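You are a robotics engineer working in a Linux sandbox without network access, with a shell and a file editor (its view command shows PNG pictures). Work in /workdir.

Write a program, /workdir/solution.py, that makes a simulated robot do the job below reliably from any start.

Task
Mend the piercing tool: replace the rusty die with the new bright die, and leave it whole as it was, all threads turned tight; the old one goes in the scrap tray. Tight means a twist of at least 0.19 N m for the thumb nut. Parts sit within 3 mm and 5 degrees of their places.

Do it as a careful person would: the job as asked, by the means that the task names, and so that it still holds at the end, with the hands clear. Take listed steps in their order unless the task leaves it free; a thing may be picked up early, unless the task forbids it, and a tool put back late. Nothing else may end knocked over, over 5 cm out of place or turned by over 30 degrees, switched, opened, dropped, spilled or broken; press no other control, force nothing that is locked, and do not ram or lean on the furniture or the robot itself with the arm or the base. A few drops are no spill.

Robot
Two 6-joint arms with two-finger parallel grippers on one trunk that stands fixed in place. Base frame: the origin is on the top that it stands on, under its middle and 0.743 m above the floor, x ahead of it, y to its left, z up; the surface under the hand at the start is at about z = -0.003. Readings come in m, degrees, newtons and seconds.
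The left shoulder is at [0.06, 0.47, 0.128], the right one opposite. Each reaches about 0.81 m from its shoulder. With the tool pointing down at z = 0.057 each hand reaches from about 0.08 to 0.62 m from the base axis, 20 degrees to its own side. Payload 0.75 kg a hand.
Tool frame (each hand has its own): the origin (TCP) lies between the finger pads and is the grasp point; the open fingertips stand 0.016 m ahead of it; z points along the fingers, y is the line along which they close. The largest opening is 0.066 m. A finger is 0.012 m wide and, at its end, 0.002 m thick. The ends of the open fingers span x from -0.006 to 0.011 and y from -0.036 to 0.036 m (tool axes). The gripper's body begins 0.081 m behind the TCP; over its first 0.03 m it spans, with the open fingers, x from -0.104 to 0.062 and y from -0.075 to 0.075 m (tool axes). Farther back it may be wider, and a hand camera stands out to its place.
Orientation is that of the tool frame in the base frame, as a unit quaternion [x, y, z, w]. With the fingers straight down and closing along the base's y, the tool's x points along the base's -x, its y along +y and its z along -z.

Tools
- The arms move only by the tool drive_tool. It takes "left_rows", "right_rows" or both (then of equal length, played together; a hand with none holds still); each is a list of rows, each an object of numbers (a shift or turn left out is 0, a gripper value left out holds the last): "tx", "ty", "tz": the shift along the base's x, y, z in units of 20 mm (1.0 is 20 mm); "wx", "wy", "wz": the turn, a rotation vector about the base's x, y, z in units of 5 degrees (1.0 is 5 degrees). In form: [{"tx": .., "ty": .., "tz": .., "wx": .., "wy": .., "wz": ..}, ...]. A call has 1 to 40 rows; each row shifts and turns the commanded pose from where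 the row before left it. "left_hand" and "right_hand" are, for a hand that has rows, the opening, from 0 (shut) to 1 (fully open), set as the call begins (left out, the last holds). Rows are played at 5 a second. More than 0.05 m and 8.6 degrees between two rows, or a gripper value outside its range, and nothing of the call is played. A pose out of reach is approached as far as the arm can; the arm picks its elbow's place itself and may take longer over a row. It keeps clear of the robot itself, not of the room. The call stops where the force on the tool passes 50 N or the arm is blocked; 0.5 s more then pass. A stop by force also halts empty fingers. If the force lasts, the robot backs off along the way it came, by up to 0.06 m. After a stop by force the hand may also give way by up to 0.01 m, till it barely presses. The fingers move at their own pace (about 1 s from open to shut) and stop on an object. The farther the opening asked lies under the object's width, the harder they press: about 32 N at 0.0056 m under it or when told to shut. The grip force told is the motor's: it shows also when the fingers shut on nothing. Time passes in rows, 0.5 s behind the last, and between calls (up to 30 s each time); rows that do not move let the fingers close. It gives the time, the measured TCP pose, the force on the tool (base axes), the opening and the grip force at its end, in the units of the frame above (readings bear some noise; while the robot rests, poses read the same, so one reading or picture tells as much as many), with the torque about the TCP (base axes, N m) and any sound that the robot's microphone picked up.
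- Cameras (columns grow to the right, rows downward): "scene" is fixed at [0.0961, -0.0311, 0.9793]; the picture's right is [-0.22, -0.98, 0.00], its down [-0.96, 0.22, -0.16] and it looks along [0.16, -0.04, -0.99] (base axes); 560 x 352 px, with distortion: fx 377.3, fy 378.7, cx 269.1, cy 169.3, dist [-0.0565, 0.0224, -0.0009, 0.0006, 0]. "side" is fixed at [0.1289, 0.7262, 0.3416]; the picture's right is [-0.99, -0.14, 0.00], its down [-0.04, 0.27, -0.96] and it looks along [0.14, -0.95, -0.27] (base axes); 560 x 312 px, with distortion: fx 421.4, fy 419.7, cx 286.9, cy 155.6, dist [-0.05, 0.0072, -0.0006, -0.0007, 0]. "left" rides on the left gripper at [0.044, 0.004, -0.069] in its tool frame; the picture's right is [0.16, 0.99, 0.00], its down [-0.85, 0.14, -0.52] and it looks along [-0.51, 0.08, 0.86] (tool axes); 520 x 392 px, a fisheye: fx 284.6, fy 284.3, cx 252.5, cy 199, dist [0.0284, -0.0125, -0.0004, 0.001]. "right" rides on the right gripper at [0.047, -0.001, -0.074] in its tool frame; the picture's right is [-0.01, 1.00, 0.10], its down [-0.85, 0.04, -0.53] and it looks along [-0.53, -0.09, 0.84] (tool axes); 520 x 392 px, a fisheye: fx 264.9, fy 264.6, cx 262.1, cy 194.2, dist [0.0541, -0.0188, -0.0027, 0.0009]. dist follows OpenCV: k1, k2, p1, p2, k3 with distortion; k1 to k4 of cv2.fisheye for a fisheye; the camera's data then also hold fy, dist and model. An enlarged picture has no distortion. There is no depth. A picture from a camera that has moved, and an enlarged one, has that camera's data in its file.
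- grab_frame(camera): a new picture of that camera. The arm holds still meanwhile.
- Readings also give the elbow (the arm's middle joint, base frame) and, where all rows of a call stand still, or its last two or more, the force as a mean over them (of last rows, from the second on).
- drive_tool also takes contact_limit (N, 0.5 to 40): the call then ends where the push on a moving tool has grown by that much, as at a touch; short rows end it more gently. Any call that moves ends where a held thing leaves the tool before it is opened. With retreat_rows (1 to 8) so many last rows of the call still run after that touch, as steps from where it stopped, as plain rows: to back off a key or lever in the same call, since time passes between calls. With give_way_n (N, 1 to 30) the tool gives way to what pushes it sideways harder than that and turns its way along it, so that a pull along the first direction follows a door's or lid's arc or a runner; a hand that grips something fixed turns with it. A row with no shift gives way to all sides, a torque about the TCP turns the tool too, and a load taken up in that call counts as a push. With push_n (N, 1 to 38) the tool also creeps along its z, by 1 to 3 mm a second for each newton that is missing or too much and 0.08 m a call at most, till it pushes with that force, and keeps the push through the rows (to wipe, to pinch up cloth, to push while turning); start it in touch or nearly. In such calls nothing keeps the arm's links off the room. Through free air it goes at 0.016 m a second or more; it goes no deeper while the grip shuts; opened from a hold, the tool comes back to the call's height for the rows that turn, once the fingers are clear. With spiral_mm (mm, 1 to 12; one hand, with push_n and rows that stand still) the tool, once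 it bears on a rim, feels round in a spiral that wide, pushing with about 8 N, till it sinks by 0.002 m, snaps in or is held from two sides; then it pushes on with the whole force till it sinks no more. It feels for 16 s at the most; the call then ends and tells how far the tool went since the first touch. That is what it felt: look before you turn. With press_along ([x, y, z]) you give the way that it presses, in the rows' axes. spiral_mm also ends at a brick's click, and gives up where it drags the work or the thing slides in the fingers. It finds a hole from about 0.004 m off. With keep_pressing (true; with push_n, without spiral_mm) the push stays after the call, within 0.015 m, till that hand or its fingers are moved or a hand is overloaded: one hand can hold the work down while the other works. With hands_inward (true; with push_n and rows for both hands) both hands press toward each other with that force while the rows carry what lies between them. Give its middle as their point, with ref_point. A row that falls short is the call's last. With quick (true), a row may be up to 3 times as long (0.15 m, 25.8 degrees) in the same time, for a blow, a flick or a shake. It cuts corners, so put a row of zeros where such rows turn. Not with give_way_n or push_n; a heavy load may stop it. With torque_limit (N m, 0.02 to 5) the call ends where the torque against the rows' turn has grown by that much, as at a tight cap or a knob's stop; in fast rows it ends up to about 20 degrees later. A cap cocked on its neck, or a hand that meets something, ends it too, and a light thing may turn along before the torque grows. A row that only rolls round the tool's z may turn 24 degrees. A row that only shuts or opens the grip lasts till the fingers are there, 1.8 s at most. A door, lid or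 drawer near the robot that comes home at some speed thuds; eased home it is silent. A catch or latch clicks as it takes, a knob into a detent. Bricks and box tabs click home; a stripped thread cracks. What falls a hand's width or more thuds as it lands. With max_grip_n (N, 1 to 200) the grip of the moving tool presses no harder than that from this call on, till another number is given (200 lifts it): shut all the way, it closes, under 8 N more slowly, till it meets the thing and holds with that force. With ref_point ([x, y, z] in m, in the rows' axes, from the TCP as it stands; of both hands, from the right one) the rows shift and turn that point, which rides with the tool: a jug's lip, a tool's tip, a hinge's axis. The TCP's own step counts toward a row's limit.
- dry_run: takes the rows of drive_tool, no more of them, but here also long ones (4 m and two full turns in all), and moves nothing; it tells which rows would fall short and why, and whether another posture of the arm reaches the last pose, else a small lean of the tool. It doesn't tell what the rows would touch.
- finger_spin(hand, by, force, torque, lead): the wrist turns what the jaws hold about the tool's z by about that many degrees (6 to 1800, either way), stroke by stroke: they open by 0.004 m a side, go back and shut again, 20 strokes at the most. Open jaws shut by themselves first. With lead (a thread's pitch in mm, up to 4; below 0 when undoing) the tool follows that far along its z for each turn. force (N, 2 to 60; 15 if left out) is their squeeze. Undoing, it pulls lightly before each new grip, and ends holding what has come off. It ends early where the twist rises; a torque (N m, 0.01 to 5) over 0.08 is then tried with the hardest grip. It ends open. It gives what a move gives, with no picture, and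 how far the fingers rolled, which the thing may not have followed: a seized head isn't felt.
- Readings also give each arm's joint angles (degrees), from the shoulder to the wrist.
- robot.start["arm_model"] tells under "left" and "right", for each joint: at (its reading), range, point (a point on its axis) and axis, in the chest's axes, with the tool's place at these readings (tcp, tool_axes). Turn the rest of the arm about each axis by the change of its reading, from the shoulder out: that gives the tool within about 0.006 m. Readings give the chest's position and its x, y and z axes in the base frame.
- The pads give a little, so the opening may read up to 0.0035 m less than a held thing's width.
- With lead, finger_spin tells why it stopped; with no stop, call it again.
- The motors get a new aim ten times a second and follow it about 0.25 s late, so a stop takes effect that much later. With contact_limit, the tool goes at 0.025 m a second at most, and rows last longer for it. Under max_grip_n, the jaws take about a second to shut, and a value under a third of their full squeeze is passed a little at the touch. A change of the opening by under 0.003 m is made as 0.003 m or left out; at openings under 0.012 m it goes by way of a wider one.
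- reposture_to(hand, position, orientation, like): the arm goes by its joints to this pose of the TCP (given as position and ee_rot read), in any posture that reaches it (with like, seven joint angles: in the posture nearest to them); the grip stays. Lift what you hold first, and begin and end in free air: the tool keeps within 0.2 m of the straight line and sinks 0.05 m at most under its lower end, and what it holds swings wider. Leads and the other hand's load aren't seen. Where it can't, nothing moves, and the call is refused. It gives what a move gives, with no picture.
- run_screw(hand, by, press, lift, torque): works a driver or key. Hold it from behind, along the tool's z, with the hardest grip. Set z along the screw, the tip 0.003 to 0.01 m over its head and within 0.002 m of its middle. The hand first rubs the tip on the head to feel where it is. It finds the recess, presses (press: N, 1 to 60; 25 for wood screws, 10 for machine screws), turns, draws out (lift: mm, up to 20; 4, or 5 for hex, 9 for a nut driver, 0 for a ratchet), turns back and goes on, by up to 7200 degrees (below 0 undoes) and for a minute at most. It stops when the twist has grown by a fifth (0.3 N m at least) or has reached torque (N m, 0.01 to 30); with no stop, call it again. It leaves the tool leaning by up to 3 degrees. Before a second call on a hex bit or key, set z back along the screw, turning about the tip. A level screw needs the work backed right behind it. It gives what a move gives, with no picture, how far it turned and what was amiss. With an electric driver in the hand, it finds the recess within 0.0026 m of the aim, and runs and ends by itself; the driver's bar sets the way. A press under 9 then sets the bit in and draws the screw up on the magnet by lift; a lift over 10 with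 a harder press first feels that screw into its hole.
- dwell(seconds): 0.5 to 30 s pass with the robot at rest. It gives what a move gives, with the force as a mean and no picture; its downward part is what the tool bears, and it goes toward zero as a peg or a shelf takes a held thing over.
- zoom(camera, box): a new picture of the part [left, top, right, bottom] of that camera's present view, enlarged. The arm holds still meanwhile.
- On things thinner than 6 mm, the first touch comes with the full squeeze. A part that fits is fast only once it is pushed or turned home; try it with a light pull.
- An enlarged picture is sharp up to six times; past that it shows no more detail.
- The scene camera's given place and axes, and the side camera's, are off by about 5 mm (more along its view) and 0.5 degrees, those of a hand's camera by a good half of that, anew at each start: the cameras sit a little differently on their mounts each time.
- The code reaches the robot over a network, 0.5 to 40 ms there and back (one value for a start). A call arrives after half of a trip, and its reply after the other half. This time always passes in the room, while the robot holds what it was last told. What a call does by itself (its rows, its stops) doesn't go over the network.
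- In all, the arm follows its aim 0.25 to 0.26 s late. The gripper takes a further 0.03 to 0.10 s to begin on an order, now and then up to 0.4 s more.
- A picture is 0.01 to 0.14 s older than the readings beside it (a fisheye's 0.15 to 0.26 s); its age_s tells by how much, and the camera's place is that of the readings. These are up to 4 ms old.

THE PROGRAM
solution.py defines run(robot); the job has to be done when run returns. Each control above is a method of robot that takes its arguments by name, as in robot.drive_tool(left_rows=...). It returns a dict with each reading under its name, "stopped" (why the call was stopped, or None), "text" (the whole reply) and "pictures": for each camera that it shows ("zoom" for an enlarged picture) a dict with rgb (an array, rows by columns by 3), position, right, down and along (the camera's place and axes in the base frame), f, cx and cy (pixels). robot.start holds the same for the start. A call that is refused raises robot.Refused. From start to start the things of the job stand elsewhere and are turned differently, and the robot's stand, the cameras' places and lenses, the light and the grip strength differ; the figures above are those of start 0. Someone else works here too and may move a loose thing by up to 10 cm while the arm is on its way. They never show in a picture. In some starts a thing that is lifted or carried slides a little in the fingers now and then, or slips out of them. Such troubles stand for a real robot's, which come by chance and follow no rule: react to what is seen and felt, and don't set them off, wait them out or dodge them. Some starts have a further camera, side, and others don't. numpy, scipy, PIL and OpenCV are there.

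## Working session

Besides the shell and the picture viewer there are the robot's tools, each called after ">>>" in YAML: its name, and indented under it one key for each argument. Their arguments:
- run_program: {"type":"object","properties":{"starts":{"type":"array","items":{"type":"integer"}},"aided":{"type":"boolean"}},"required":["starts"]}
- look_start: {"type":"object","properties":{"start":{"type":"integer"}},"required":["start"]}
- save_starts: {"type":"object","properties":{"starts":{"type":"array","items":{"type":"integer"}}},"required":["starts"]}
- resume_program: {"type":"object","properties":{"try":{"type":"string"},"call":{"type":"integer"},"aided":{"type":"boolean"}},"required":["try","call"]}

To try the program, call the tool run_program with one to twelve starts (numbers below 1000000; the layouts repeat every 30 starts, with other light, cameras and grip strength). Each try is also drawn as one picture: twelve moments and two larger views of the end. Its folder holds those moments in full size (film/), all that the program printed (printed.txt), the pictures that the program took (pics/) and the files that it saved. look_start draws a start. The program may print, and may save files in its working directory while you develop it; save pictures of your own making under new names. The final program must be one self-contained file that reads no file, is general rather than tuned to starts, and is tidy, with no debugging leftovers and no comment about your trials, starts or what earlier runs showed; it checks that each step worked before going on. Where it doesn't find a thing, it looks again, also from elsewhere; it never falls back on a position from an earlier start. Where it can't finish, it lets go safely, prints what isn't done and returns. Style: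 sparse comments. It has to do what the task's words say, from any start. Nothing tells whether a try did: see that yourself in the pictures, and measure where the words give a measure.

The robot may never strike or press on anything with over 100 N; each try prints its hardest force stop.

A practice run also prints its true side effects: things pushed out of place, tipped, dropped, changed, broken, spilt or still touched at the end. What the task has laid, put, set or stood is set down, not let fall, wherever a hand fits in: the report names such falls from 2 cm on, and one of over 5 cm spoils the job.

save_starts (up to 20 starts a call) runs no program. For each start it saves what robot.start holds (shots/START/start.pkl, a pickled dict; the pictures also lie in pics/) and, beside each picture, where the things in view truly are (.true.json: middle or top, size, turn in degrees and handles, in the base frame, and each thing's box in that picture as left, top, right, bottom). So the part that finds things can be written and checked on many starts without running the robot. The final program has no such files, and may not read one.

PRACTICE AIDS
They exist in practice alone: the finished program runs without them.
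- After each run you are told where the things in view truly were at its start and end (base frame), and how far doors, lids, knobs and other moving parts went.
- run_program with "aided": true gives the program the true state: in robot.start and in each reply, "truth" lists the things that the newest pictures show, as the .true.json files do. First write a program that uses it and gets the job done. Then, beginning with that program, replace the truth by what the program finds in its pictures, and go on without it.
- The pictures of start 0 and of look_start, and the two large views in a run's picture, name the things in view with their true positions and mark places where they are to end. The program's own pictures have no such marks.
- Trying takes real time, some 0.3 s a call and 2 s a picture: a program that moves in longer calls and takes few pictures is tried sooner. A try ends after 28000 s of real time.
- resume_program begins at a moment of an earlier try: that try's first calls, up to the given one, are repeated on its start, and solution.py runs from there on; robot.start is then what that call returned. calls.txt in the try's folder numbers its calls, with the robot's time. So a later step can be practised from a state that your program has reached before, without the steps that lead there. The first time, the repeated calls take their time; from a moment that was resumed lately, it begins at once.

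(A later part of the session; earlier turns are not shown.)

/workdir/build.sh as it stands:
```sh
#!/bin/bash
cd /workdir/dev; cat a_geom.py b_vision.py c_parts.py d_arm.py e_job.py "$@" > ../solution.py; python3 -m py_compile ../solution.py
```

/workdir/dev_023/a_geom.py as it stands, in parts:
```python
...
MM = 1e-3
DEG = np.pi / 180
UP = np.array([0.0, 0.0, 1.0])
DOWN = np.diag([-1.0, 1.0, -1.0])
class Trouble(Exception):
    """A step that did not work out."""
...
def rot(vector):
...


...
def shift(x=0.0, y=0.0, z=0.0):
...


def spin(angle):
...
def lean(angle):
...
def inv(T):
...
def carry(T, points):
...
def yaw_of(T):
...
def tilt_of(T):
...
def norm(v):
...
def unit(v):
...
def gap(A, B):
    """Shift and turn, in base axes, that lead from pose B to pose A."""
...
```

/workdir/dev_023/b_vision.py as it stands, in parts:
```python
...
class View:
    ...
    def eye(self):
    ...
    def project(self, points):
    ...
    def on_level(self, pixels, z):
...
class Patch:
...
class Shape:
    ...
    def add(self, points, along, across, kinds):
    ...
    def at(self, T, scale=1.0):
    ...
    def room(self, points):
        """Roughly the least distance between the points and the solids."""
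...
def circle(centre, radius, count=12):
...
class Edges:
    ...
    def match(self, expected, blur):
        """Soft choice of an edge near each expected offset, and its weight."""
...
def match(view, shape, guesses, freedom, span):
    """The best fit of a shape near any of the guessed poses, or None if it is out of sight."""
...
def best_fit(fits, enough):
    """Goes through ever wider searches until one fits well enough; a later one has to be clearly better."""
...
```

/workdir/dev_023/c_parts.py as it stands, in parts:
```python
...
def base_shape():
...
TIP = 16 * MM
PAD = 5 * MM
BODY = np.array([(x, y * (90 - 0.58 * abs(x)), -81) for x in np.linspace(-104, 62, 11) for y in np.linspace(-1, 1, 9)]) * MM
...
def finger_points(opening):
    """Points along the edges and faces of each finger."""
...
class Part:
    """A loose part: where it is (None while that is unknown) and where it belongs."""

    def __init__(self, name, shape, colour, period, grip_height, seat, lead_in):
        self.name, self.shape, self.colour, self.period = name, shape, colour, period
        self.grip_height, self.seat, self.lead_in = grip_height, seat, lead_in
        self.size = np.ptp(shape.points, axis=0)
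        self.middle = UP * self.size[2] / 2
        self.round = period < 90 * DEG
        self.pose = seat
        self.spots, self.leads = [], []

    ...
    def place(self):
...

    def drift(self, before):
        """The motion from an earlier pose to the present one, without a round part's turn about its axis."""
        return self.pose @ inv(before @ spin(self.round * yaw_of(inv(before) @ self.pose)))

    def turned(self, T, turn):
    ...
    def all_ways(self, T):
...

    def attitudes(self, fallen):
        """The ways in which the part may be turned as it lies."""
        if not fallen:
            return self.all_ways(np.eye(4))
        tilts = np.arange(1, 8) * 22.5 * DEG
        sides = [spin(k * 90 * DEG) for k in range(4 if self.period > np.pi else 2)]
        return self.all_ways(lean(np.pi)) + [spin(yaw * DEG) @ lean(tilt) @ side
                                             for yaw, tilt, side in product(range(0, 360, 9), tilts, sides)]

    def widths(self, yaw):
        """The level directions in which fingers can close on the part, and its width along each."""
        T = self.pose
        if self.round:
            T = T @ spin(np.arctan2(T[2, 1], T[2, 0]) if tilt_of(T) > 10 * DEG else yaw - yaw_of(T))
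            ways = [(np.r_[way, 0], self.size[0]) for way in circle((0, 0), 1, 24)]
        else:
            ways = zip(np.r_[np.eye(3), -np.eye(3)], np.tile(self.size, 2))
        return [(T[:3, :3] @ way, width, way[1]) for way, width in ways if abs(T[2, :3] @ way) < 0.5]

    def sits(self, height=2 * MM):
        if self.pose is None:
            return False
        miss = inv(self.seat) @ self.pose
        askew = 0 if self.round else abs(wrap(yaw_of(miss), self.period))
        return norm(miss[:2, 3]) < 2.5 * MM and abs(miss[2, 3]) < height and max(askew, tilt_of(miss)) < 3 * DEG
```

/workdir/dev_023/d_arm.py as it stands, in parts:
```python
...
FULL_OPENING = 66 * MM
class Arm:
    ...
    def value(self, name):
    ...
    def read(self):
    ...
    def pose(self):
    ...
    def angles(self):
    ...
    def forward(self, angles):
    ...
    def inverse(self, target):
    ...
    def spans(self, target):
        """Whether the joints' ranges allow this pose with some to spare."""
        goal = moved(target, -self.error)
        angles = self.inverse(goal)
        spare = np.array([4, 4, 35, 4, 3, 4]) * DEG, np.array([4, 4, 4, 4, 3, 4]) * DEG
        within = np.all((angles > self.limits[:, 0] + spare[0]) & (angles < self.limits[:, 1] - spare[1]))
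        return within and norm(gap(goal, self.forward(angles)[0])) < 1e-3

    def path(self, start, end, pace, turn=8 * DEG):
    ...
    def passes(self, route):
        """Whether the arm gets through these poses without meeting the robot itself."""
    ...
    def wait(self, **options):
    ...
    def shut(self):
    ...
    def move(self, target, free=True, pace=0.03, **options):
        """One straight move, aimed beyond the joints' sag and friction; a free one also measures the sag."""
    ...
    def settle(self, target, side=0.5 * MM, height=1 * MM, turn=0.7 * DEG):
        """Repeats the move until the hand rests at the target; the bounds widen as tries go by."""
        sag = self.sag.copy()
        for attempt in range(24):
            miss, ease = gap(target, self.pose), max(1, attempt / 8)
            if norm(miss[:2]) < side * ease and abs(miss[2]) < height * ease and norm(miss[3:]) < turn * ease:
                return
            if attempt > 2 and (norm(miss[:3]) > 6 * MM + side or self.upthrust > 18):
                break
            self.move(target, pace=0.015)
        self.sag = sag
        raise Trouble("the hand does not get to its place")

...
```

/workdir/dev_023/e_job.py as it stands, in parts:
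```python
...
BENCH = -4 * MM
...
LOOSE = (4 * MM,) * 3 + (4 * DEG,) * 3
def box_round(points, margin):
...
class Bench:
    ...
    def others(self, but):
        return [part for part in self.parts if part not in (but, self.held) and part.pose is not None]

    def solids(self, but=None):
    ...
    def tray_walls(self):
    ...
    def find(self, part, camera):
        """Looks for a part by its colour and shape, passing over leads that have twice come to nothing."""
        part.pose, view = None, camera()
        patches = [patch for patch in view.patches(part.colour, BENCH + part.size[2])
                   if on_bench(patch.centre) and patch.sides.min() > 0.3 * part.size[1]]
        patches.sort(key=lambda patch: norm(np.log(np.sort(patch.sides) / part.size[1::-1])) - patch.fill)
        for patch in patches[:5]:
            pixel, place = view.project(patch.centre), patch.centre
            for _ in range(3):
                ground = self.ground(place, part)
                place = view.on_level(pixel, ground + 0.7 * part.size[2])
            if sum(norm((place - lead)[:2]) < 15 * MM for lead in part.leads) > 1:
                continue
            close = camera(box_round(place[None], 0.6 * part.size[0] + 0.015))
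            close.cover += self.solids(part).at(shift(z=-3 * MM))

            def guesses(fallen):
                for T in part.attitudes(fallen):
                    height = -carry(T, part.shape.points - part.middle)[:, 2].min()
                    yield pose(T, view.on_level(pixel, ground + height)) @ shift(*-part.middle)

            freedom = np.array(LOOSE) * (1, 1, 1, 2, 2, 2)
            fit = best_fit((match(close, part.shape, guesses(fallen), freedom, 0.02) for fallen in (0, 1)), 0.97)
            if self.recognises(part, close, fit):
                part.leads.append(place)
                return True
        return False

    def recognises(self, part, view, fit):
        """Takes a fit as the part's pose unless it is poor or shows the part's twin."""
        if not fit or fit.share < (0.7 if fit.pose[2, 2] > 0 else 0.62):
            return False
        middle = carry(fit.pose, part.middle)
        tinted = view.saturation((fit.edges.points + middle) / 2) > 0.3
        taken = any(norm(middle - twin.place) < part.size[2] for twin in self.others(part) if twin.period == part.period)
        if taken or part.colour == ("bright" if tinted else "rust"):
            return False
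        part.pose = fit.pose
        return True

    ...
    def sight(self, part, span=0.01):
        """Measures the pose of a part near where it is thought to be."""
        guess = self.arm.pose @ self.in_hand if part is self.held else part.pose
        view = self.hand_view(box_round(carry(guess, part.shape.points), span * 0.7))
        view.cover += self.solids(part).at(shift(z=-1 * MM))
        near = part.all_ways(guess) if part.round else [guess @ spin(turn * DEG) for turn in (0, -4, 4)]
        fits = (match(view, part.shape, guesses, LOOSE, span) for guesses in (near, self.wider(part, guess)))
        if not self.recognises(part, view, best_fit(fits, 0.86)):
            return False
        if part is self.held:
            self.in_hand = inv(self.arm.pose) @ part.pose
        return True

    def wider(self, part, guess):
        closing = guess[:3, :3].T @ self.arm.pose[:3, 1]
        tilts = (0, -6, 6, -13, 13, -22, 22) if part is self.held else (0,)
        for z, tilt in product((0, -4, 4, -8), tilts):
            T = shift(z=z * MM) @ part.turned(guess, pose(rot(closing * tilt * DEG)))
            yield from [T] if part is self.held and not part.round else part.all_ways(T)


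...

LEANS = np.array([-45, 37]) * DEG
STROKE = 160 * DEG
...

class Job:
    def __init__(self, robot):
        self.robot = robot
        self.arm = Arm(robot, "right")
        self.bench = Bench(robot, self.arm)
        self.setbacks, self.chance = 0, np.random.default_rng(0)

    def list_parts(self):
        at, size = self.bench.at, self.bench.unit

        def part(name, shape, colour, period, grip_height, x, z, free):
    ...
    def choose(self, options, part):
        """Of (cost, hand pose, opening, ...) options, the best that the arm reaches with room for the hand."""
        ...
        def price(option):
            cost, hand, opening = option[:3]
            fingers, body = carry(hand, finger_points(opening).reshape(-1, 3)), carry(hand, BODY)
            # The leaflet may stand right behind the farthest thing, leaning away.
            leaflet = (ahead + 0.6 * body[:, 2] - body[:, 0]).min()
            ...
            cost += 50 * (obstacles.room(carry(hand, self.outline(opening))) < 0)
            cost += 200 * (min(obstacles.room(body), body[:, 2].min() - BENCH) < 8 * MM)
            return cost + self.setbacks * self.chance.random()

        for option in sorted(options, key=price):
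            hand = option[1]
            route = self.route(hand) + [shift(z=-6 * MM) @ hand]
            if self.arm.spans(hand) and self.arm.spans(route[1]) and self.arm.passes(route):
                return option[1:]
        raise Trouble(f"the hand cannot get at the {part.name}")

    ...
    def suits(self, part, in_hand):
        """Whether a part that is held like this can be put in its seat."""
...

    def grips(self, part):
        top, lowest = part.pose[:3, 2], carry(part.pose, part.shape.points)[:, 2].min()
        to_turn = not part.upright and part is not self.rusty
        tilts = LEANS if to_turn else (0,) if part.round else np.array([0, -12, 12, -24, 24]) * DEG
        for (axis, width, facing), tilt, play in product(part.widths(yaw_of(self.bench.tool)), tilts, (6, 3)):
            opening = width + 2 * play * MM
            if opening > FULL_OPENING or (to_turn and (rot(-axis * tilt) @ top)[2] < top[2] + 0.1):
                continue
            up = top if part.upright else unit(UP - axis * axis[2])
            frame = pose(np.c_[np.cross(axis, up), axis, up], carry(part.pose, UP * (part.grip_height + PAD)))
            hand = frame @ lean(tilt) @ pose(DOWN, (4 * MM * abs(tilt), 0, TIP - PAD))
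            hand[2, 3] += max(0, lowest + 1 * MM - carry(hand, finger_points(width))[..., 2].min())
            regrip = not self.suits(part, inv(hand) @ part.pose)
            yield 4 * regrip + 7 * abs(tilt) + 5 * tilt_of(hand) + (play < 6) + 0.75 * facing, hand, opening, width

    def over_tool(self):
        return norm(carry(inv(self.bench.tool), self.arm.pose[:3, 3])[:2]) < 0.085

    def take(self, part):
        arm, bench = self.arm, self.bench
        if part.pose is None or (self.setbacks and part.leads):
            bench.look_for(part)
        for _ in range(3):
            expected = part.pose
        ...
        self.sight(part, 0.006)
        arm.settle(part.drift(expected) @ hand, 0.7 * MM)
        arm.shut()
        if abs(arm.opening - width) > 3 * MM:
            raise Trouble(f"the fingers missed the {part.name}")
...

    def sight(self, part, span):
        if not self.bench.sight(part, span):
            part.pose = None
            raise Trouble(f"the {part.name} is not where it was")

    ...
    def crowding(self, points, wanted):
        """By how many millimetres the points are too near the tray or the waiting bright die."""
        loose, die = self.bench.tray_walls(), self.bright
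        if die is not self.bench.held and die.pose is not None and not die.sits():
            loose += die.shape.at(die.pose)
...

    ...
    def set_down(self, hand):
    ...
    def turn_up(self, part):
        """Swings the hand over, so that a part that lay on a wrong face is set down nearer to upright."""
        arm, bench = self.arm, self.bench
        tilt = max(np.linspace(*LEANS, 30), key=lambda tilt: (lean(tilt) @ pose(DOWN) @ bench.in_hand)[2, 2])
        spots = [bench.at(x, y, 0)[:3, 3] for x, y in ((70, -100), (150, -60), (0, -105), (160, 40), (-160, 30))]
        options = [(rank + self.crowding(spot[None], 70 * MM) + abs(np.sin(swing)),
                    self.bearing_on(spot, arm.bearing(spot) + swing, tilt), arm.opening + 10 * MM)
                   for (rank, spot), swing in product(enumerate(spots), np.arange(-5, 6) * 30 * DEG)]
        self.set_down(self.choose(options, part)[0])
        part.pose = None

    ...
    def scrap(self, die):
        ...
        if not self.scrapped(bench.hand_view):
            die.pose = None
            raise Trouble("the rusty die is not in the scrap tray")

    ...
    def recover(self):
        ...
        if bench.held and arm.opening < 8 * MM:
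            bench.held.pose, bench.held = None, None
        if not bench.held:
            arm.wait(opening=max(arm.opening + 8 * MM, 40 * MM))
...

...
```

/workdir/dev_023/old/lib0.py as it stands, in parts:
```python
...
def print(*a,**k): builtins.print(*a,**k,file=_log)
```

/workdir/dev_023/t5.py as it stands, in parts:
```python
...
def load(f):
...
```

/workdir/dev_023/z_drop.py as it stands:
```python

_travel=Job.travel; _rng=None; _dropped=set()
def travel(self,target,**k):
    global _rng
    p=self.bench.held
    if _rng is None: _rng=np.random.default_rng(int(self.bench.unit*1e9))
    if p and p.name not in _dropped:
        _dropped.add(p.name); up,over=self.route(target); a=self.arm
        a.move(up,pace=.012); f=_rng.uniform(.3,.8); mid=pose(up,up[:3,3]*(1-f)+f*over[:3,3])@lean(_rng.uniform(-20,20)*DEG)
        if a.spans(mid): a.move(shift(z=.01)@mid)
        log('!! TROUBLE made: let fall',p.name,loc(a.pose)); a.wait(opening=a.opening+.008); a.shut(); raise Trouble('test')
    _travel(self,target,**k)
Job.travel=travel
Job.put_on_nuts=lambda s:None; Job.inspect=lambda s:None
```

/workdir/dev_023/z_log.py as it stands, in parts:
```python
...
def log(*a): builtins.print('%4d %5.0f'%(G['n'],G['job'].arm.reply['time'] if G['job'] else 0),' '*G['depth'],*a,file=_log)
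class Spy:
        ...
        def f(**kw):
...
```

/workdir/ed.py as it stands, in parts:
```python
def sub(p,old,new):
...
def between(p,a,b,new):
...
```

View /workdir/m1.png

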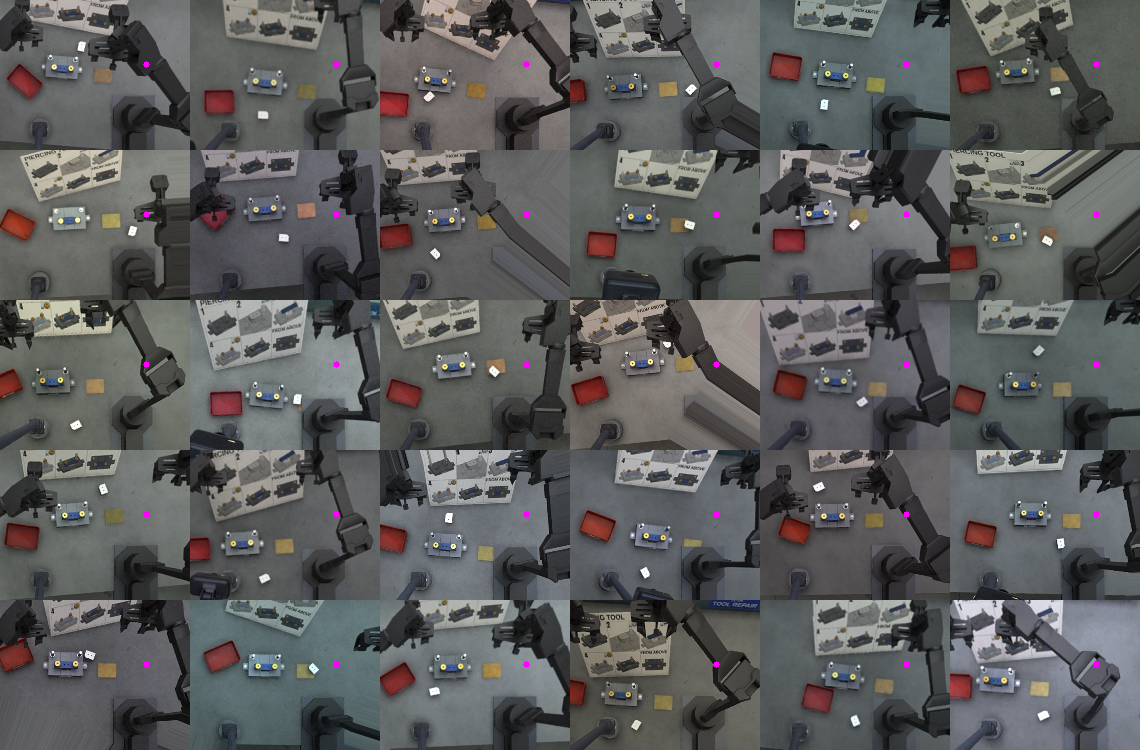

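```bash
cd /workdir && cat > /tmp/e3.py <<'E'
exec(open('/workdir/ed.py').read())
B,C,D,E='b_vision.py','c_parts.py','d_arm.py','e_job.py'
sub(C,'"""A loose part: where it is (None while that is unknown) and where it belongs."""','"""A loose part: where it is, or was before it got lost, and where it belongs."""')
sub(C,"        self.pose = seat\n","        self.pose, self.lost = seat, False\n")
sub(C,"""        if self.pose is None:
            return False
""","""        if self.lost:
            return False
""")
sub(C,'''    def drift(self, before):''','''    def seen_at(self, T):
        """Takes a measured pose; a symmetric part is held to have turned as little as possible."""
        turns = round(yaw_of(inv(T) @ self.pose) / self.period)
        self.pose, self.lost = T @ spin(turns * self.period), False

    def drift(self, before):''')
sub(C,'''    def attitudes(self, fallen):''','''    def lookalikes(self, T):
        flips = [T] + [self.turned(T, pose(rot(axis * np.pi))) for axis in np.eye(3)]
        return self.all_ways(T) + self.all_ways(flips[1]) if self.round else flips

    def balances(self, T):
        """Whether the part can lie like this with nothing to lean on."""
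        points = (self.shape.points - self.middle) @ T[:3, :3].T
        tipped = unit(np.c_[circle((0, 0), 0.25), np.ones(12)])
        return (points @ tipped.T).min(0).max() < points[:, 2].min() + 0.5 * MM

    def attitudes(self, fallen):''')
between(C,"    def widths","    def sits",'''    def widths(self, yaw):
        """The directions in which fingers can close on the part, in the base's axes and its own, and its width."""
        T, ways = self.pose, list(zip(np.r_[np.eye(3), -np.eye(3)], np.tile(self.size, 2)))
        if self.round:
            T = T @ spin(np.arctan2(T[2, 1], T[2, 0]) if tilt_of(T) > 10 * DEG else yaw - yaw_of(T))
            ways = [(np.r_[way, 0], self.size[0]) for way in circle((0, 0), 1, 24)] + ways[2::3]
        return [(T[:3, :3] @ way, way, width) for way, width in ways if abs(T[2, :3] @ way) < 0.72]

''')
sub(D,"""        spare = np.array([4, 4, 35, 4, 3, 4]) * DEG, np.array([4, 4, 4, 4, 3, 4]) * DEG
        within = np.all((angles > self.limits[:, 0] + spare[0]) & (angles < self.limits[:, 1] - spare[1]))
        return within and norm(gap(goal, self.forward(angles)[0])) < 1e-3
""","""        spare = np.array([4, 4, 35, 100, 3, 4]) * DEG, np.array([4, 4, 12, 100, 3, 4]) * DEG
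        within = np.all((angles > self.limits[:, 0] + spare[0]) & (angles < self.limits[:, 1] - spare[1]))
        return within and angles[4] > 24 * DEG and norm(gap(goal, self.forward(angles)[0])) < 1e-3
""")
sub(D,"allow this pose with some to spare.","allow this pose with some to spare, elbow and wrist well bent.")
sub(D,"""            if attempt > 2 and (norm(miss[:3]) > 6 * MM + side or self.upthrust > 18):
                break
            self.move(target, pace=0.015)
        self.sag = sag
""","""            if attempt > 3 and norm(miss[:3]) > 6 * MM + side or attempt and norm(self.value("wrist_force")) > 22:
                break
            self.move(target, pace=0.015)
        self.sag = sag
        self.move(self.pose, free=False)
""")
sub(E,"part not in (but, self.held) and part.pose is not None]","part not in (but, self.held) and not part.lost]")
sub(E,"part.pose, view = None, camera()","part.lost, view = True, camera()")
between(E,"            close = camera(box_round(place[None]","    def recognises",'''            close = camera(box_round(place[None], 0.6 * part.size[0] + 0.015))
            close.cover += self.solids(part).at(shift(z=-3 * MM))
            if self.recognises(part, close, self.examine(part, close, close.project(place), ground)):
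                part.leads.append(place)
                return True
        return False

    def examine(self, part, view, pixel, ground):
        """The best fit at this pixel of the part, lying in any way that it can."""
        def guesses(fallen):
            for T in part.attitudes(fallen):
                height = -carry(T, part.shape.points - part.middle)[:, 2].min()
                yield pose(T, view.on_level(pixel, ground + height)) @ shift(*-part.middle)

        freedom = np.array(LOOSE) * (1, 1, 1, 2, 2, 2)
        fit = best_fit((match(view, part.shape, guesses(fallen), freedom, 0.02) for fallen in (0, 1)), 0.97)
        fit = fit and match(view, part.shape, part.lookalikes(fit.pose), freedom, 0.01)
        props = self.solids(part) + self.tray_walls()
        if fit and (part.balances(fit.pose) or props.room(carry(fit.pose, part.shape.points)) < 8 * MM):
            return fit
        return None

''')
sub(E,"        part.pose = fit.pose\n        return True","        part.seen_at(fit.pose)\n        return True")
sub(E,"fit.share < (0.7 if fit.pose[2, 2] > 0 else 0.62)","fit.share < (0.7 if fit.pose[2, 2] > 0.8 else 0.62)")
sub(E,"""        guess = self.arm.pose @ self.in_hand if part is self.held else part.pose
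""","""        guess = part.pose = self.arm.pose @ self.in_hand if part is self.held else part.pose
""")
sub(E,"-22, 22) if part is self.held else (0,)","-22, 22) if part is self.held or not part.upright else (0,)")
sub(E,'''class Job:
''','''def righting(in_hand):
    """How near to upright a lean of the hand can bring its load, and that lean."""
    def off(tilt):
        return np.arccos(np.clip((lean(tilt) @ pose(DOWN) @ in_hand)[2, 2], -1, 1)) + 0.1 * abs(tilt)

    return min((off(tilt), tilt) for tilt in np.linspace(LEANS[0], LEANS[-1], 42))


class Job:
''')
sub(E,"LEANS = np.array([-45, 37]) * DEG","LEANS = np.array([-46, -32, 0, 20, 35]) * DEG")
sub(E,"""            cost += 200 * (min(obstacles.room(body), body[:, 2].min() - BENCH) < 8 * MM)
            return cost + self.setbacks * self.chance.random()

        for option in sorted(options, key=price):
            hand = option[1]
            route = self.route(hand) + [shift(z=-6 * MM) @ hand]
            if self.arm.spans(hand) and self.arm.spans(route[1]) and self.arm.passes(route):
""","""            return cost + self.setbacks * self.chance.random()

        for option in sorted(options, key=price):
            hand = option[1]
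            route, body = self.route(hand) + [shift(z=-6 * MM) @ hand], carry(hand, BODY)
            roomy = obstacles.room(body) > 12 * MM and body[:, 2].min() > BENCH + 6 * MM
            if roomy and self.arm.spans(hand) and self.arm.spans(route[1]) and self.arm.passes(route):
""")
between(E,"    def grips","    def over_tool",'''    def grips(self, part):
        top, lowest = part.pose[:3, 2], carry(part.pose, part.shape.points)[:, 2].min()
        to_turn = not part.upright and part is not self.rusty
        tilts = LEANS if to_turn else np.array([0, -12, 12, -24, 24]) * DEG
        plays = (6, 3) if part.upright else (12, 6, 3)
        for (axis, way, width), tilt, play in product(part.widths(yaw_of(self.bench.tool)), tilts, plays):
            opening = width + 2 * play * MM
            up = top if part.upright else unit(UP - axis * axis[2])
            frame = pose(np.c_[np.cross(axis, up), axis, up], carry(part.pose, UP * (part.grip_height + PAD)))
            hand = frame @ lean(tilt) @ pose(DOWN, (4 * MM * abs(tilt), 0, TIP - PAD))
            hand[2, 3] += max(0, lowest + 1.5 * MM - carry(hand, finger_points(opening))[..., 2].min())
            in_hand = inv(hand) @ part.pose
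            cost = 30 * righting(in_hand)[0] if to_turn else 4 * (not self.suits(part, in_hand)) + 7 * abs(tilt)
            if opening <= FULL_OPENING and carry(inv(hand), frame[:3, 3])[2] < TIP + 1 * MM:
                yield cost + 5 * tilt_of(hand) + 10 * abs(axis[2]) + 6 / play + 0.75 * way[1], hand, opening, width

''')
sub(E,"if part.pose is None or (self.setbacks and part.leads):","if part.lost or (self.setbacks and part.leads):")
sub(E,"""        arm.settle(part.drift(expected) @ hand, 0.7 * MM)
        arm.shut()
        if abs(arm.opening - width)""","""        hand = part.drift(expected) @ hand
        with suppress(Trouble):
            arm.settle(hand, 0.7 * MM)
        if norm(gap(hand, arm.pose)[:3]) > 5 * MM:
            raise Trouble(f"the fingers do not get round the {part.name}")
        arm.shut()
        if abs(arm.opening - width)""")
sub(E,"""            part.pose = None
            raise Trouble(f"the {part.name} is not where""","""            part.lost = True
            raise Trouble(f"the {part.name} is not where""")
sub(E,"die.pose is not None and not die.sits()","not die.lost and not die.sits()")
sub(E,"""        tilt = max(np.linspace(*LEANS, 30), key=lambda tilt: (lean(tilt) @ pose(DOWN) @ bench.in_hand)[2, 2])
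""","""        tilt = righting(bench.in_hand)[1]
""")
sub(E,"""        self.set_down(self.choose(options, part)[0])
        part.pose = None""","""        self.set_down(self.choose(options, part)[0])
        part.lost = True""")
sub(E,"((70, -100), (150, -60), (0, -105), (160, 40), (-160, 30))","((90, -115), (170, -70), (0, -120), (190, 40), (-170, 30))")
sub(E,"rank + self.crowding(spot[None], 70 * MM) + abs(np.sin(swing)),","rank + self.crowding(spot[None], 70 * MM) + abs(np.cos(2 * swing)),")
sub(E,"np.arange(-5, 6) * 30 * DEG)]","np.arange(-7, 8) * 22.5 * DEG)]")
sub(E,"            die.pose = None\n","            die.lost = True\n")
sub(E,"            bench.held.pose, bench.held = None, None\n","            bench.held.pose, bench.held.lost, bench.held = arm.pose @ bench.in_hand, True, None\n")
open('dev/z_drop.py','w').write('''

_travel=Job.travel; _rng=None; _dropped=set()
def travel(self,target,**k):
    global _rng
    p=self.bench.held
    if _rng is None: _rng=np.random.default_rng(int(self.bench.unit*1e9))
    if p and p.name not in _dropped:
        _dropped.add(p.name); up,over=self.route(target); a=self.arm
        a.move(up,pace=.012); f=_rng.uniform(0,.6); mid=pose(up,up[:3,3]*(1-f)+f*over[:3,3])@lean(_rng.uniform(-12,12)*DEG)
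        if a.spans(mid): a.move(shift(z=.005)@mid)
        log('!! TROUBLE made: let fall',p.name,loc(a.pose)); a.wait(opening=a.opening+.008); a.shut(); raise Trouble('test')
    _travel(self,target,**k)
Job.travel=travel
Job.put_on_nuts=lambda s:None; Job.inspect=lambda s:None
''')
E
python3 /tmp/e3.py && grep -n "None" dev/e_job.py | cut -c1-140 && ./build.sh z_log.py z_drop.py && cat > dev/t17.py <<'E'
exec(open('dev/w.py').read())
class R:
    def __init__(s,n): s.start=pickle.load(open(f'shots/{n%30}/start.pkl','rb'))
    def dry_run(s,**k): return dict(text='')
def job(run):
    j=Job(R(int(run.split('start')[1]))); b=j.bench; d=pickle.load(open(sorted(glob.glob(f'runs/{run}/st/*.pkl'),key=lambda f:int(f.split('/')[-1][:-4]))[0],'rb'))
    b.__dict__.update(d['bench']); b.base=base_shape().at(np.eye(4),b.unit); j.list_parts(); b.tray=Patch.__new__(Patch); b.tray.__dict__=d['tray']
    for p,T in zip(b.parts,d['poses']): p.pose=T
    return j
def loc(b,T): L=inv(b.tool)@T; return '%s yaw %.0f tilt %.0f'%(np.round(L[:3,3]/b.unit),yaw_of(L)/DEG,np.arccos(np.clip(L[2,2],-1,1))/DEG)
if __name__=='__main__':
  for run,P in (('022_start107',(-41.8,36.2,38.2)),('022_start108',(0,184,15.8)),('022_start109',(8.8,40.4,38.2)),('022_start110',(130,129,15.8)),('023_start141',(60,-20,38.2)),('023_start133',(-60,-70,15.8))):
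    j=job(run); b=j.bench; p=j.nuts[0]; p.pose=b.at(*P)@lean(np.pi); print(run)
    def sd(h):
        T=h@b.in_hand; t=np.arccos(T[2,2])/DEG; new=0 if t<38 else 54 if t<75 else 90 if t<112 else 180
        print('     set',loc(b,h),(j.arm.inverse(h)/DEG).round(),'->%.0f'%t); ax=unit(np.cross(UP,T[:3,2])); Rn=pose(rot(ax*(new-t)*DEG))@T; Rn[:3,3]=T[:3,3]; Rn[2,3]+=BENCH-carry(Rn,p.shape.points)[:,2].min(); p.pose=Rn; b.held=None
    j.set_down=sd
    for k in range(4):
        t=time.time(); h,o,w=j.choose(j.grips(p),p); print('  grip',loc(b,h),round(o/MM),(j.arm.inverse(h)/DEG).round(),'%.1fs'%(time.time()-t))
        if p.upright: break
        b.held,b.in_hand=p,inv(h)@p.pose; j.turn_up(p); p.lost=False
E
python3 dev/t17.py
```

```text
28:        self.tool = self.tray = self.held = self.in_hand = None
42:    def scene_view(self, points=None):
44:        return self.zoom("scene", corners if points is None else points)
46:    def hand_view(self, points=None):
51:        view = self.zoom(arm.side, carry(arm.pose, HAND_FIELD) if points is None else points)
59:    def solids(self, but=None):
64:        if self.tray is None:
85:                arm.move(station, opening=None if self.held else FULL_OPENING)
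93:        arm.move(REST[arm.side] if self.held is None else shift(z=-0.16) @ REST[arm.side])
137:            close = camera(box_round(place[None], 0.6 * part.size[0] + 0.015))
157:        return None
287:    def outline(self, opening=None):
408:            bench.held.pose, bench.held = arm.pose @ bench.in_hand, None
488:        options = [(rank + self.crowding(spot[None], 70 * MM) + abs(np.cos(2 * swing)),
594:                nut.pose, bench.held = arm.pose @ bench.in_hand, None
631:            bench.held.pose, bench.held.lost, bench.held = arm.pose @ bench.in_hand, True, None
022_start107
  grip [-40.  28.  39.] yaw -75 tilt 145 51 [ 79.  13. 121. -51.  41. -79.] 0.5s
     set [  94. -121.   23.] yaw 126 tilt 134 [122.  -4. 159. -72.  49. 146.] ->99
  grip [  87. -111.   23.] yaw -54 tilt 148 51 [  68.   12.  126.   17.   72. -159.] 0.3s
     set [  84. -119.   19.] yaw -144 tilt 145 [ 97.  14. 124. -17.  74. -20.] ->23
  grip [  88. -117.   20.] yaw -180 tilt 180 39 [ 83.  -6. 142.   0.  44.  -9.] 0.2s
022_start108
  grip [ -7. 180.  17.] yaw -150 tilt 145 50 [ 51.  55.  50. -34.  87. -69.] 0.5s
     set [  83. -116.   23.] yaw 8 tilt 134 [ 74.  25. 111. -20.  86. 160.] ->99
  grip [ 100. -114.   21.] yaw 8 tilt 145 50 [ 32.  -5. 152.  62.  38.  57.] 0.3s
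     set [  84. -116.   20.] yaw 8 tilt 134 [ 74.  25. 112. -21.  86. 160.] ->9
  grip [  89. -115.   21.] yaw -180 tilt 180 38 [ 58.  -1. 136.  -0.  45. -37.] 0.2s
022_start109
  grip [ 9. 36. 40.] yaw -90 tilt 160 51 [ 78.  19. 104. -24.  53. -92.] 0.5s
     set [173. -76.  23.] yaw 117 tilt 134 [116.  -3. 159. -72.  49. 147.] ->114
  grip [169. -83.  16.] yaw -126 tilt 145 51 [101.  10. 133. -28.  66. -30.] 0.6s
     set [173. -76.  23.] yaw 117 tilt 134 [116.  -4. 159. -72.  49. 146.] ->99
  grip [167. -64.  23.] yaw -63 tilt 134 51 [  58.   21.  119.   20.   83. -163.] 0.3s
     set [163. -74.  17.] yaw -153 tilt 145 [ 91.  15. 124. -17.  73. -20.] ->9
  grip [169. -71.  20.] yaw 180 tilt 180 39 [ 76.  -6. 142.  -0.  44. -18.] 0.2s
022_start110
  grip [138. 129.  16.] yaw 0 tilt 145 51 [ 24.   1. 145.  66.  34.  61.] 0.6s
     set [  86. -121.   23.] yaw 55 tilt 134 [111.  26. 108. -21.  87. 159.] ->99
  grip [  96. -107.   20.] yaw 55 tilt 145 51 [ 71.  -3. 149.  62.  38.  58.] 0.3s
     set [  87. -120.   20.] yaw 55 tilt 134 [111.  27. 109. -21.  87. 160.] ->9
  grip [  89. -116.   20.] yaw -180 tilt 180 39 [ 96.   1. 133.   0.  46.  10.] 0.2s
023_start141
  grip [ 63. -25.  42.] yaw 120 tilt 134 51 [ 99. -13. 162. -73.  47. 136.] 0.5s
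     set [  83. -123.   21.] yaw -133 tilt 145 [103.   8. 134. -16.  71. -17.] ->99
  grip [  97. -108.   20.] yaw 47 tilt 145 51 [ 43. -17. 164.  53.  46.  50.] 0.3s
     set [  94. -119.   20.] yaw 137 tilt 134 [139.  -8. 166. -63.  53. 152.] ->9
  grip [  91. -116.   20.] yaw 180 tilt 180 39 [ 85. -16. 152.   0.  44.   2.] 0.2s
023_start133
  grip [-57. -75.  19.] yaw 120 tilt 134 51 [109.  16. 129. -64.  53. 134.] 0.5s
     set [  85. -124.   21.] yaw -121 tilt 145 [114.  11. 129. -17.  73. -19.] ->99
  grip [  93. -109.   23.] yaw 59 tilt 160 51 [ 79. -17. 156.  31.  36.  92.] 0.3s
     set [  95. -118.   20.] yaw 149 tilt 134 [143.  -5. 162. -69.  50. 150.] ->24
  grip [  93. -117.   20.] yaw 180 tilt 180 39 [ 98. -11. 148.   0.  44.  15.] 0.2s
```

```bash
cd /workdir && cat > /tmp/e4.py <<'E'
exec(open('/workdir/ed.py').read())
B,C,D,E='b_vision.py','c_parts.py','d_arm.py','e_job.py'
sub(E,"""            return cost + self.setbacks * self.chance.random()
""","""            cost += max(0, self.arm.inverse(hand)[2] / DEG - 145) * 0.3
            return cost + self.setbacks * self.chance.random()
""")
sub(E,"""        options = [(rank + self.crowding(spot[None]""","""        spots.sort(key=lambda spot: spot[0] < arm.shoulder[0])
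        options = [(rank + self.crowding(spot[None]""")
E
python3 /tmp/e4.py && ./build.sh z_log.py z_drop.py
```

```text
(no output)
```

>>> run_program:
  starts: [90,101,107,108,109,110,102,104]
  aided: true

```text
start 90: the program ran to its end; ended at 1478 s after 1417 calls; force stops 0; side effects: none; picture: runs/024_start90/film.png
truly, at the start (base frame, m): bright die middle [0.409, -0.205, 0.006], turned 168.0 degrees; stripper plate middle [0.293, -0.108, 0.039], turned -94.0 degrees; thumb nut middle [0.296, -0.068, 0.052], turned -94.0 degrees; thumb nut middle [0.29, -0.147, 0.054], turned 5.0 degrees; rusty die middle [0.293, -0.108, 0.024], turned -94.0 degrees; scrap tray top [0.233, 0.076, 0.001], turned -131.0 degrees; scrap tray middle [0.233, 0.076, 0.012], turned -131.0 degrees; tool leaflet middle [0.607, -0.159, 0.138], turned -101.0 degrees
truly, at the end (base frame, m): bright die middle [0.409, -0.205, 0.006], turned 168.0 degrees; stripper plate middle [0.212, -0.271, 0.015], turned -172.0 degrees; thumb nut middle [0.347, -0.11, 0.028], turned -33.0 degrees; thumb nut middle [0.339, -0.144, 0.028], turned 97.0 degrees; rusty die middle [0.294, -0.108, 0.024], turned -94.0 degrees; scrap tray top [0.233, 0.076, 0.001], turned -131.0 degrees
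Stopped: the stripper plate is nowhere to be seen. Not done: lifting off the stripper plate; putting the rusty die in the scrap tray; fitting the bright die; putting back the stripper plate; tightening the thumb nuts; the last check.

start 101: the program ran to its end; ended at 550 s after 400 calls; force stops 0; side effects: none; picture: runs/024_start101/film.png
truly, at the start (base frame, m): bright die middle [0.196, -0.283, 0.009], turned 62.0 degrees; stripper plate middle [0.211, -0.077, 0.039], turned -84.0 degrees; thumb nut middle [0.206, -0.036, 0.054], turned -113.0 degrees; thumb nut middle [0.215, -0.118, 0.054], turned -59.0 degrees; rusty die middle [0.211, -0.077, 0.023], turned -84.0 degrees; scrap tray top [0.109, 0.144, 0.0], turned -86.0 degrees; die bench bin middle [0.463, 0.556, 0.026], turned -109.0 degrees; tool leaflet middle [0.474, -0.097, 0.13], turned -96.0 degrees
truly, at the end (base frame, m): bright die middle [0.196, -0.283, 0.009], turned 62.0 degrees; stripper plate middle [0.211, -0.077, 0.039], turned -83.0 degrees; thumb nut middle [0.249, -0.052, 0.028], turned 100.0 degrees; thumb nut middle [0.215, -0.118, 0.054], turned -27.0 degrees; rusty die middle [0.211, -0.077, 0.023], turned -83.0 degrees; scrap tray top [0.109, 0.144, 0.0], turned -86.0 degrees; die bench bin middle [0.463, 0.556, 0.026], turned -109.0 degrees; scrap tray middle [0.109, 0.144, 0.011], turned -86.0 degrees
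Stopped: the fingers do not get round the left thumb nut. Not done: taking off the thumb nuts; lifting off the stripper plate; putting the rusty die in the scrap tray; fitting the bright die; putting back the stripper plate; tightening the thumb nuts; the last check.

start 107: the program ran to its end; ended at 778 s after 698 calls; force stops 0; side effects: none; picture: runs/024_start107/film.png
truly, at the start (base frame, m): bright die middle [0.389, -0.23, 0.003], turned -43.0 degrees; stripper plate middle [0.211, -0.143, 0.037], turned -89.0 degrees; thumb nut middle [0.211, -0.102, 0.051], turned 29.0 degrees; thumb nut middle [0.212, -0.185, 0.051], turned -89.0 degrees; rusty die middle [0.211, -0.143, 0.021], turned -89.0 degrees; scrap tray top [0.151, 0.112, -0.002], turned -107.0 degrees; scrap tray middle [0.151, 0.112, 0.009], turned -107.0 degrees; tool leaflet middle [0.568, -0.13, 0.117], turned -92.0 degrees
truly, at the end (base frame, m): bright die middle [0.211, -0.143, 0.021], turned -90.0 degrees; stripper plate middle [0.212, -0.143, 0.037], turned -89.0 degrees; thumb nut middle [0.264, -0.142, 0.026], turned 127.0 degrees; thumb nut middle [0.26, -0.177, 0.026], turned -164.0 degrees; rusty die middle [0.145, 0.092, 0.007], turned -100.0 degrees; scrap tray top [0.151, 0.112, -0.002], turned -107.0 degrees; die bench bin middle [0.543, 0.439, 0.022], turned -120.0 degrees; scrap tray middle [0.151, 0.112, 0.009], turned -107.0 degrees
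Done: the bright die is fitted, both nuts are tight and the rusty die is in the scrap tray.

start 108: the program ran to its end; ended at 1287 s after 968 calls; force stops 0; side effects: none; picture: runs/024_start108/film.png
truly, at the start (base frame, m): bright die middle [0.44, -0.303, 0.004], turned -160.0 degrees; stripper plate middle [0.303, -0.151, 0.037], turned -85.0 degrees; thumb nut middle [0.299, -0.111, 0.052], turned -42.0 degrees; thumb nut middle [0.306, -0.191, 0.052], turned -18.0 degrees; rusty die middle [0.303, -0.151, 0.022], turned -85.0 degrees; scrap tray top [0.208, 0.095, -0.001], turned -98.0 degrees; die bench bin middle [0.611, 0.444, 0.023], turned -120.0 degrees; tool leaflet middle [0.603, -0.132, 0.136], turned -86.0 degrees
truly, at the end (base frame, m): bright die middle [0.303, -0.151, 0.022], turned -85.0 degrees; stripper plate middle [0.303, -0.151, 0.037], turned -85.0 degrees; thumb nut middle [0.351, -0.145, 0.027], turned 23.0 degrees; thumb nut middle [0.355, -0.179, 0.027], turned -166.0 degrees; rusty die middle [0.206, 0.08, 0.009], turned -106.0 degrees; scrap tray top [0.208, 0.095, -0.001], turned -98.0 degrees; die bench bin middle [0.611, 0.444, 0.023], turned -120.0 degrees
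Done: the bright die is fitted, both nuts are tight and the rusty die is in the scrap tray.

start 109: the program ran to its end; ended at 609 s after 609 calls; force stops 0; side effects: none; picture: runs/024_start109/film.png
truly, at the start (base frame, m): bright die middle [0.017, -0.173, 0.004], turned 115.0 degrees; stripper plate middle [0.177, -0.063, 0.038], turned -86.0 degrees; thumb nut middle [0.174, -0.021, 0.053], turned -111.0 degrees; thumb nut middle [0.18, -0.104, 0.052], turned -86.0 degrees; rusty die middle [0.177, -0.063, 0.023], turned -86.0 degrees; scrap tray top [0.16, 0.174, -0.001], turned -87.0 degrees; tool leaflet middle [0.464, -0.12, 0.138], turned -74.0 degrees; scrap tray middle [0.16, 0.174, 0.011], turned -87.0 degrees
truly, at the end (base frame, m): bright die middle [0.017, -0.173, 0.004], turned 115.0 degrees; stripper plate middle [0.057, -0.068, 0.001], turned -95.0 degrees; thumb nut middle [0.231, -0.058, 0.027], turned 101.0 degrees; thumb nut middle [0.229, -0.093, 0.027], turned 110.0 degrees; rusty die middle [0.177, -0.063, 0.023], turned -86.0 degrees; scrap tray top [0.16, 0.174, -0.001], turned -87.0 degrees; die bench bin middle [0.465, 0.525, 0.023], turned -124.0 degrees; scrap tray middle [0.16, 0.174, 0.011], turned -87.0 degrees
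Stopped: the hand cannot get at the stripper plate. Not done: lifting off the stripper plate; putting the rusty die in the scrap tray; fitting the bright die; putting back the stripper plate; tightening the thumb nuts; the last check.

start 110: the program ran to its end; ended at 1429 s after 1005 calls; force stops 2, the hardest at 75 N; side effects: none; picture: runs/024_start110/film.png
truly, at the start (base frame, m): bright die middle [0.305, -0.139, 0.003], turned 174.0 degrees; stripper plate middle [0.159, -0.122, 0.036], turned -94.0 degrees; thumb nut middle [0.162, -0.081, 0.05], turned 23.0 degrees; thumb nut middle [0.156, -0.163, 0.05], turned -94.0 degrees; rusty die middle [0.159, -0.122, 0.021], turned -94.0 degrees; scrap tray top [0.202, 0.147, -0.002], turned -103.0 degrees; scrap tray middle [0.202, 0.147, 0.009], turned -103.0 degrees; tool leaflet middle [0.469, -0.241, 0.119], turned -87.0 degrees
truly, at the end (base frame, m): bright die middle [0.075, -0.284, 0.01], turned -140.0 degrees; stripper plate middle [0.132, -0.189, 0.023], turned 176.0 degrees; thumb nut middle [0.199, -0.122, 0.025], turned -17.0 degrees; thumb nut middle [0.206, -0.158, 0.025], turned 69.0 degrees; rusty die middle [0.205, 0.147, 0.007], turned -102.0 degrees; scrap tray top [0.202, 0.147, -0.002], turned -103.0 degrees; scrap tray middle [0.202, 0.147, 0.009], turned -103.0 degrees; tool leaflet middle [0.526, -0.208, 0.119], turned -94.0 degrees; die bench bin middle [0.585, 0.471, 0.023], turned -100.0 degrees
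Stopped: the hand cannot get at the bright die. Not done: fitting the bright die; putting back the stripper plate; tightening the thumb nuts; the last check.

start 102: the program ran to its end; ended at 849 s after 778 calls; force stops 0; side effects: none; picture: runs/024_start102/film.png
truly, at the start (base frame, m): bright die middle [0.014, -0.187, 0.007], turned -64.0 degrees; stripper plate middle [0.217, -0.074, 0.041], turned -88.0 degrees; thumb nut middle [0.215, -0.032, 0.057], turned -173.0 degrees; thumb nut middle [0.218, -0.116, 0.055], turned -88.0 degrees; rusty die middle [0.217, -0.074, 0.025], turned -88.0 degrees; scrap tray top [0.215, 0.169, 0.001], turned -67.0 degrees; tool leaflet middle [0.57, -0.145, 0.134], turned -87.0 degrees; scrap tray middle [0.215, 0.169, 0.011], turned -67.0 degrees
truly, at the end (base frame, m): bright die middle [0.217, -0.074, 0.025], turned -88.0 degrees; stripper plate middle [0.217, -0.074, 0.041], turned -88.0 degrees; thumb nut middle [0.271, -0.07, 0.03], turned -89.0 degrees; thumb nut middle [0.268, -0.107, 0.03], turned 145.0 degrees; rusty die middle [0.216, 0.159, 0.01], turned 53.0 degrees; scrap tray top [0.215, 0.169, 0.001], turned -67.0 degrees; scrap tray middle [0.215, 0.169, 0.011], turned -67.0 degrees; die bench bin middle [0.535, 0.525, 0.026], turned -26.0 degrees
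Done: the bright die is fitted, both nuts are tight and the rusty die is in the scrap tray.

start 104: the program ran to its end; ended at 1881 s after 1395 calls; force stops 0; side effects: none; picture: runs/024_start104/film.png
truly, at the start (base frame, m): bright die middle [0.289, -0.366, 0.005], turned -132.0 degrees; stripper plate middle [0.303, -0.169, 0.035], turned -84.0 degrees; thumb nut middle [0.299, -0.127, 0.05], turned 12.0 degrees; thumb nut middle [0.308, -0.21, 0.05], turned 32.0 degrees; rusty die middle [0.303, -0.169, 0.02], turned -84.0 degrees; scrap tray top [0.181, 0.078, -0.005], turned -107.0 degrees; die bench bin middle [0.569, 0.458, 0.024], turned -90.0 degrees
truly, at the end (base frame, m): bright die middle [0.2, -0.271, 0.016], turned -155.0 degrees; stripper plate middle [0.273, -0.1, 0.022], turned -173.0 degrees; thumb nut middle [0.358, -0.162, 0.024], turned 95.0 degrees; thumb nut middle [0.357, -0.197, 0.024], turned 46.0 degrees; rusty die middle [0.174, 0.056, 0.005], turned -103.0 degrees; scrap tray top [0.181, 0.078, -0.005], turned -107.0 degrees; die bench bin middle [0.569, 0.458, 0.024], turned -90.0 degrees
Stopped: the hand's camera does not show the tool. Not done: fitting the bright die; putting back the stripper plate; tightening the thumb nuts; the last check.
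```

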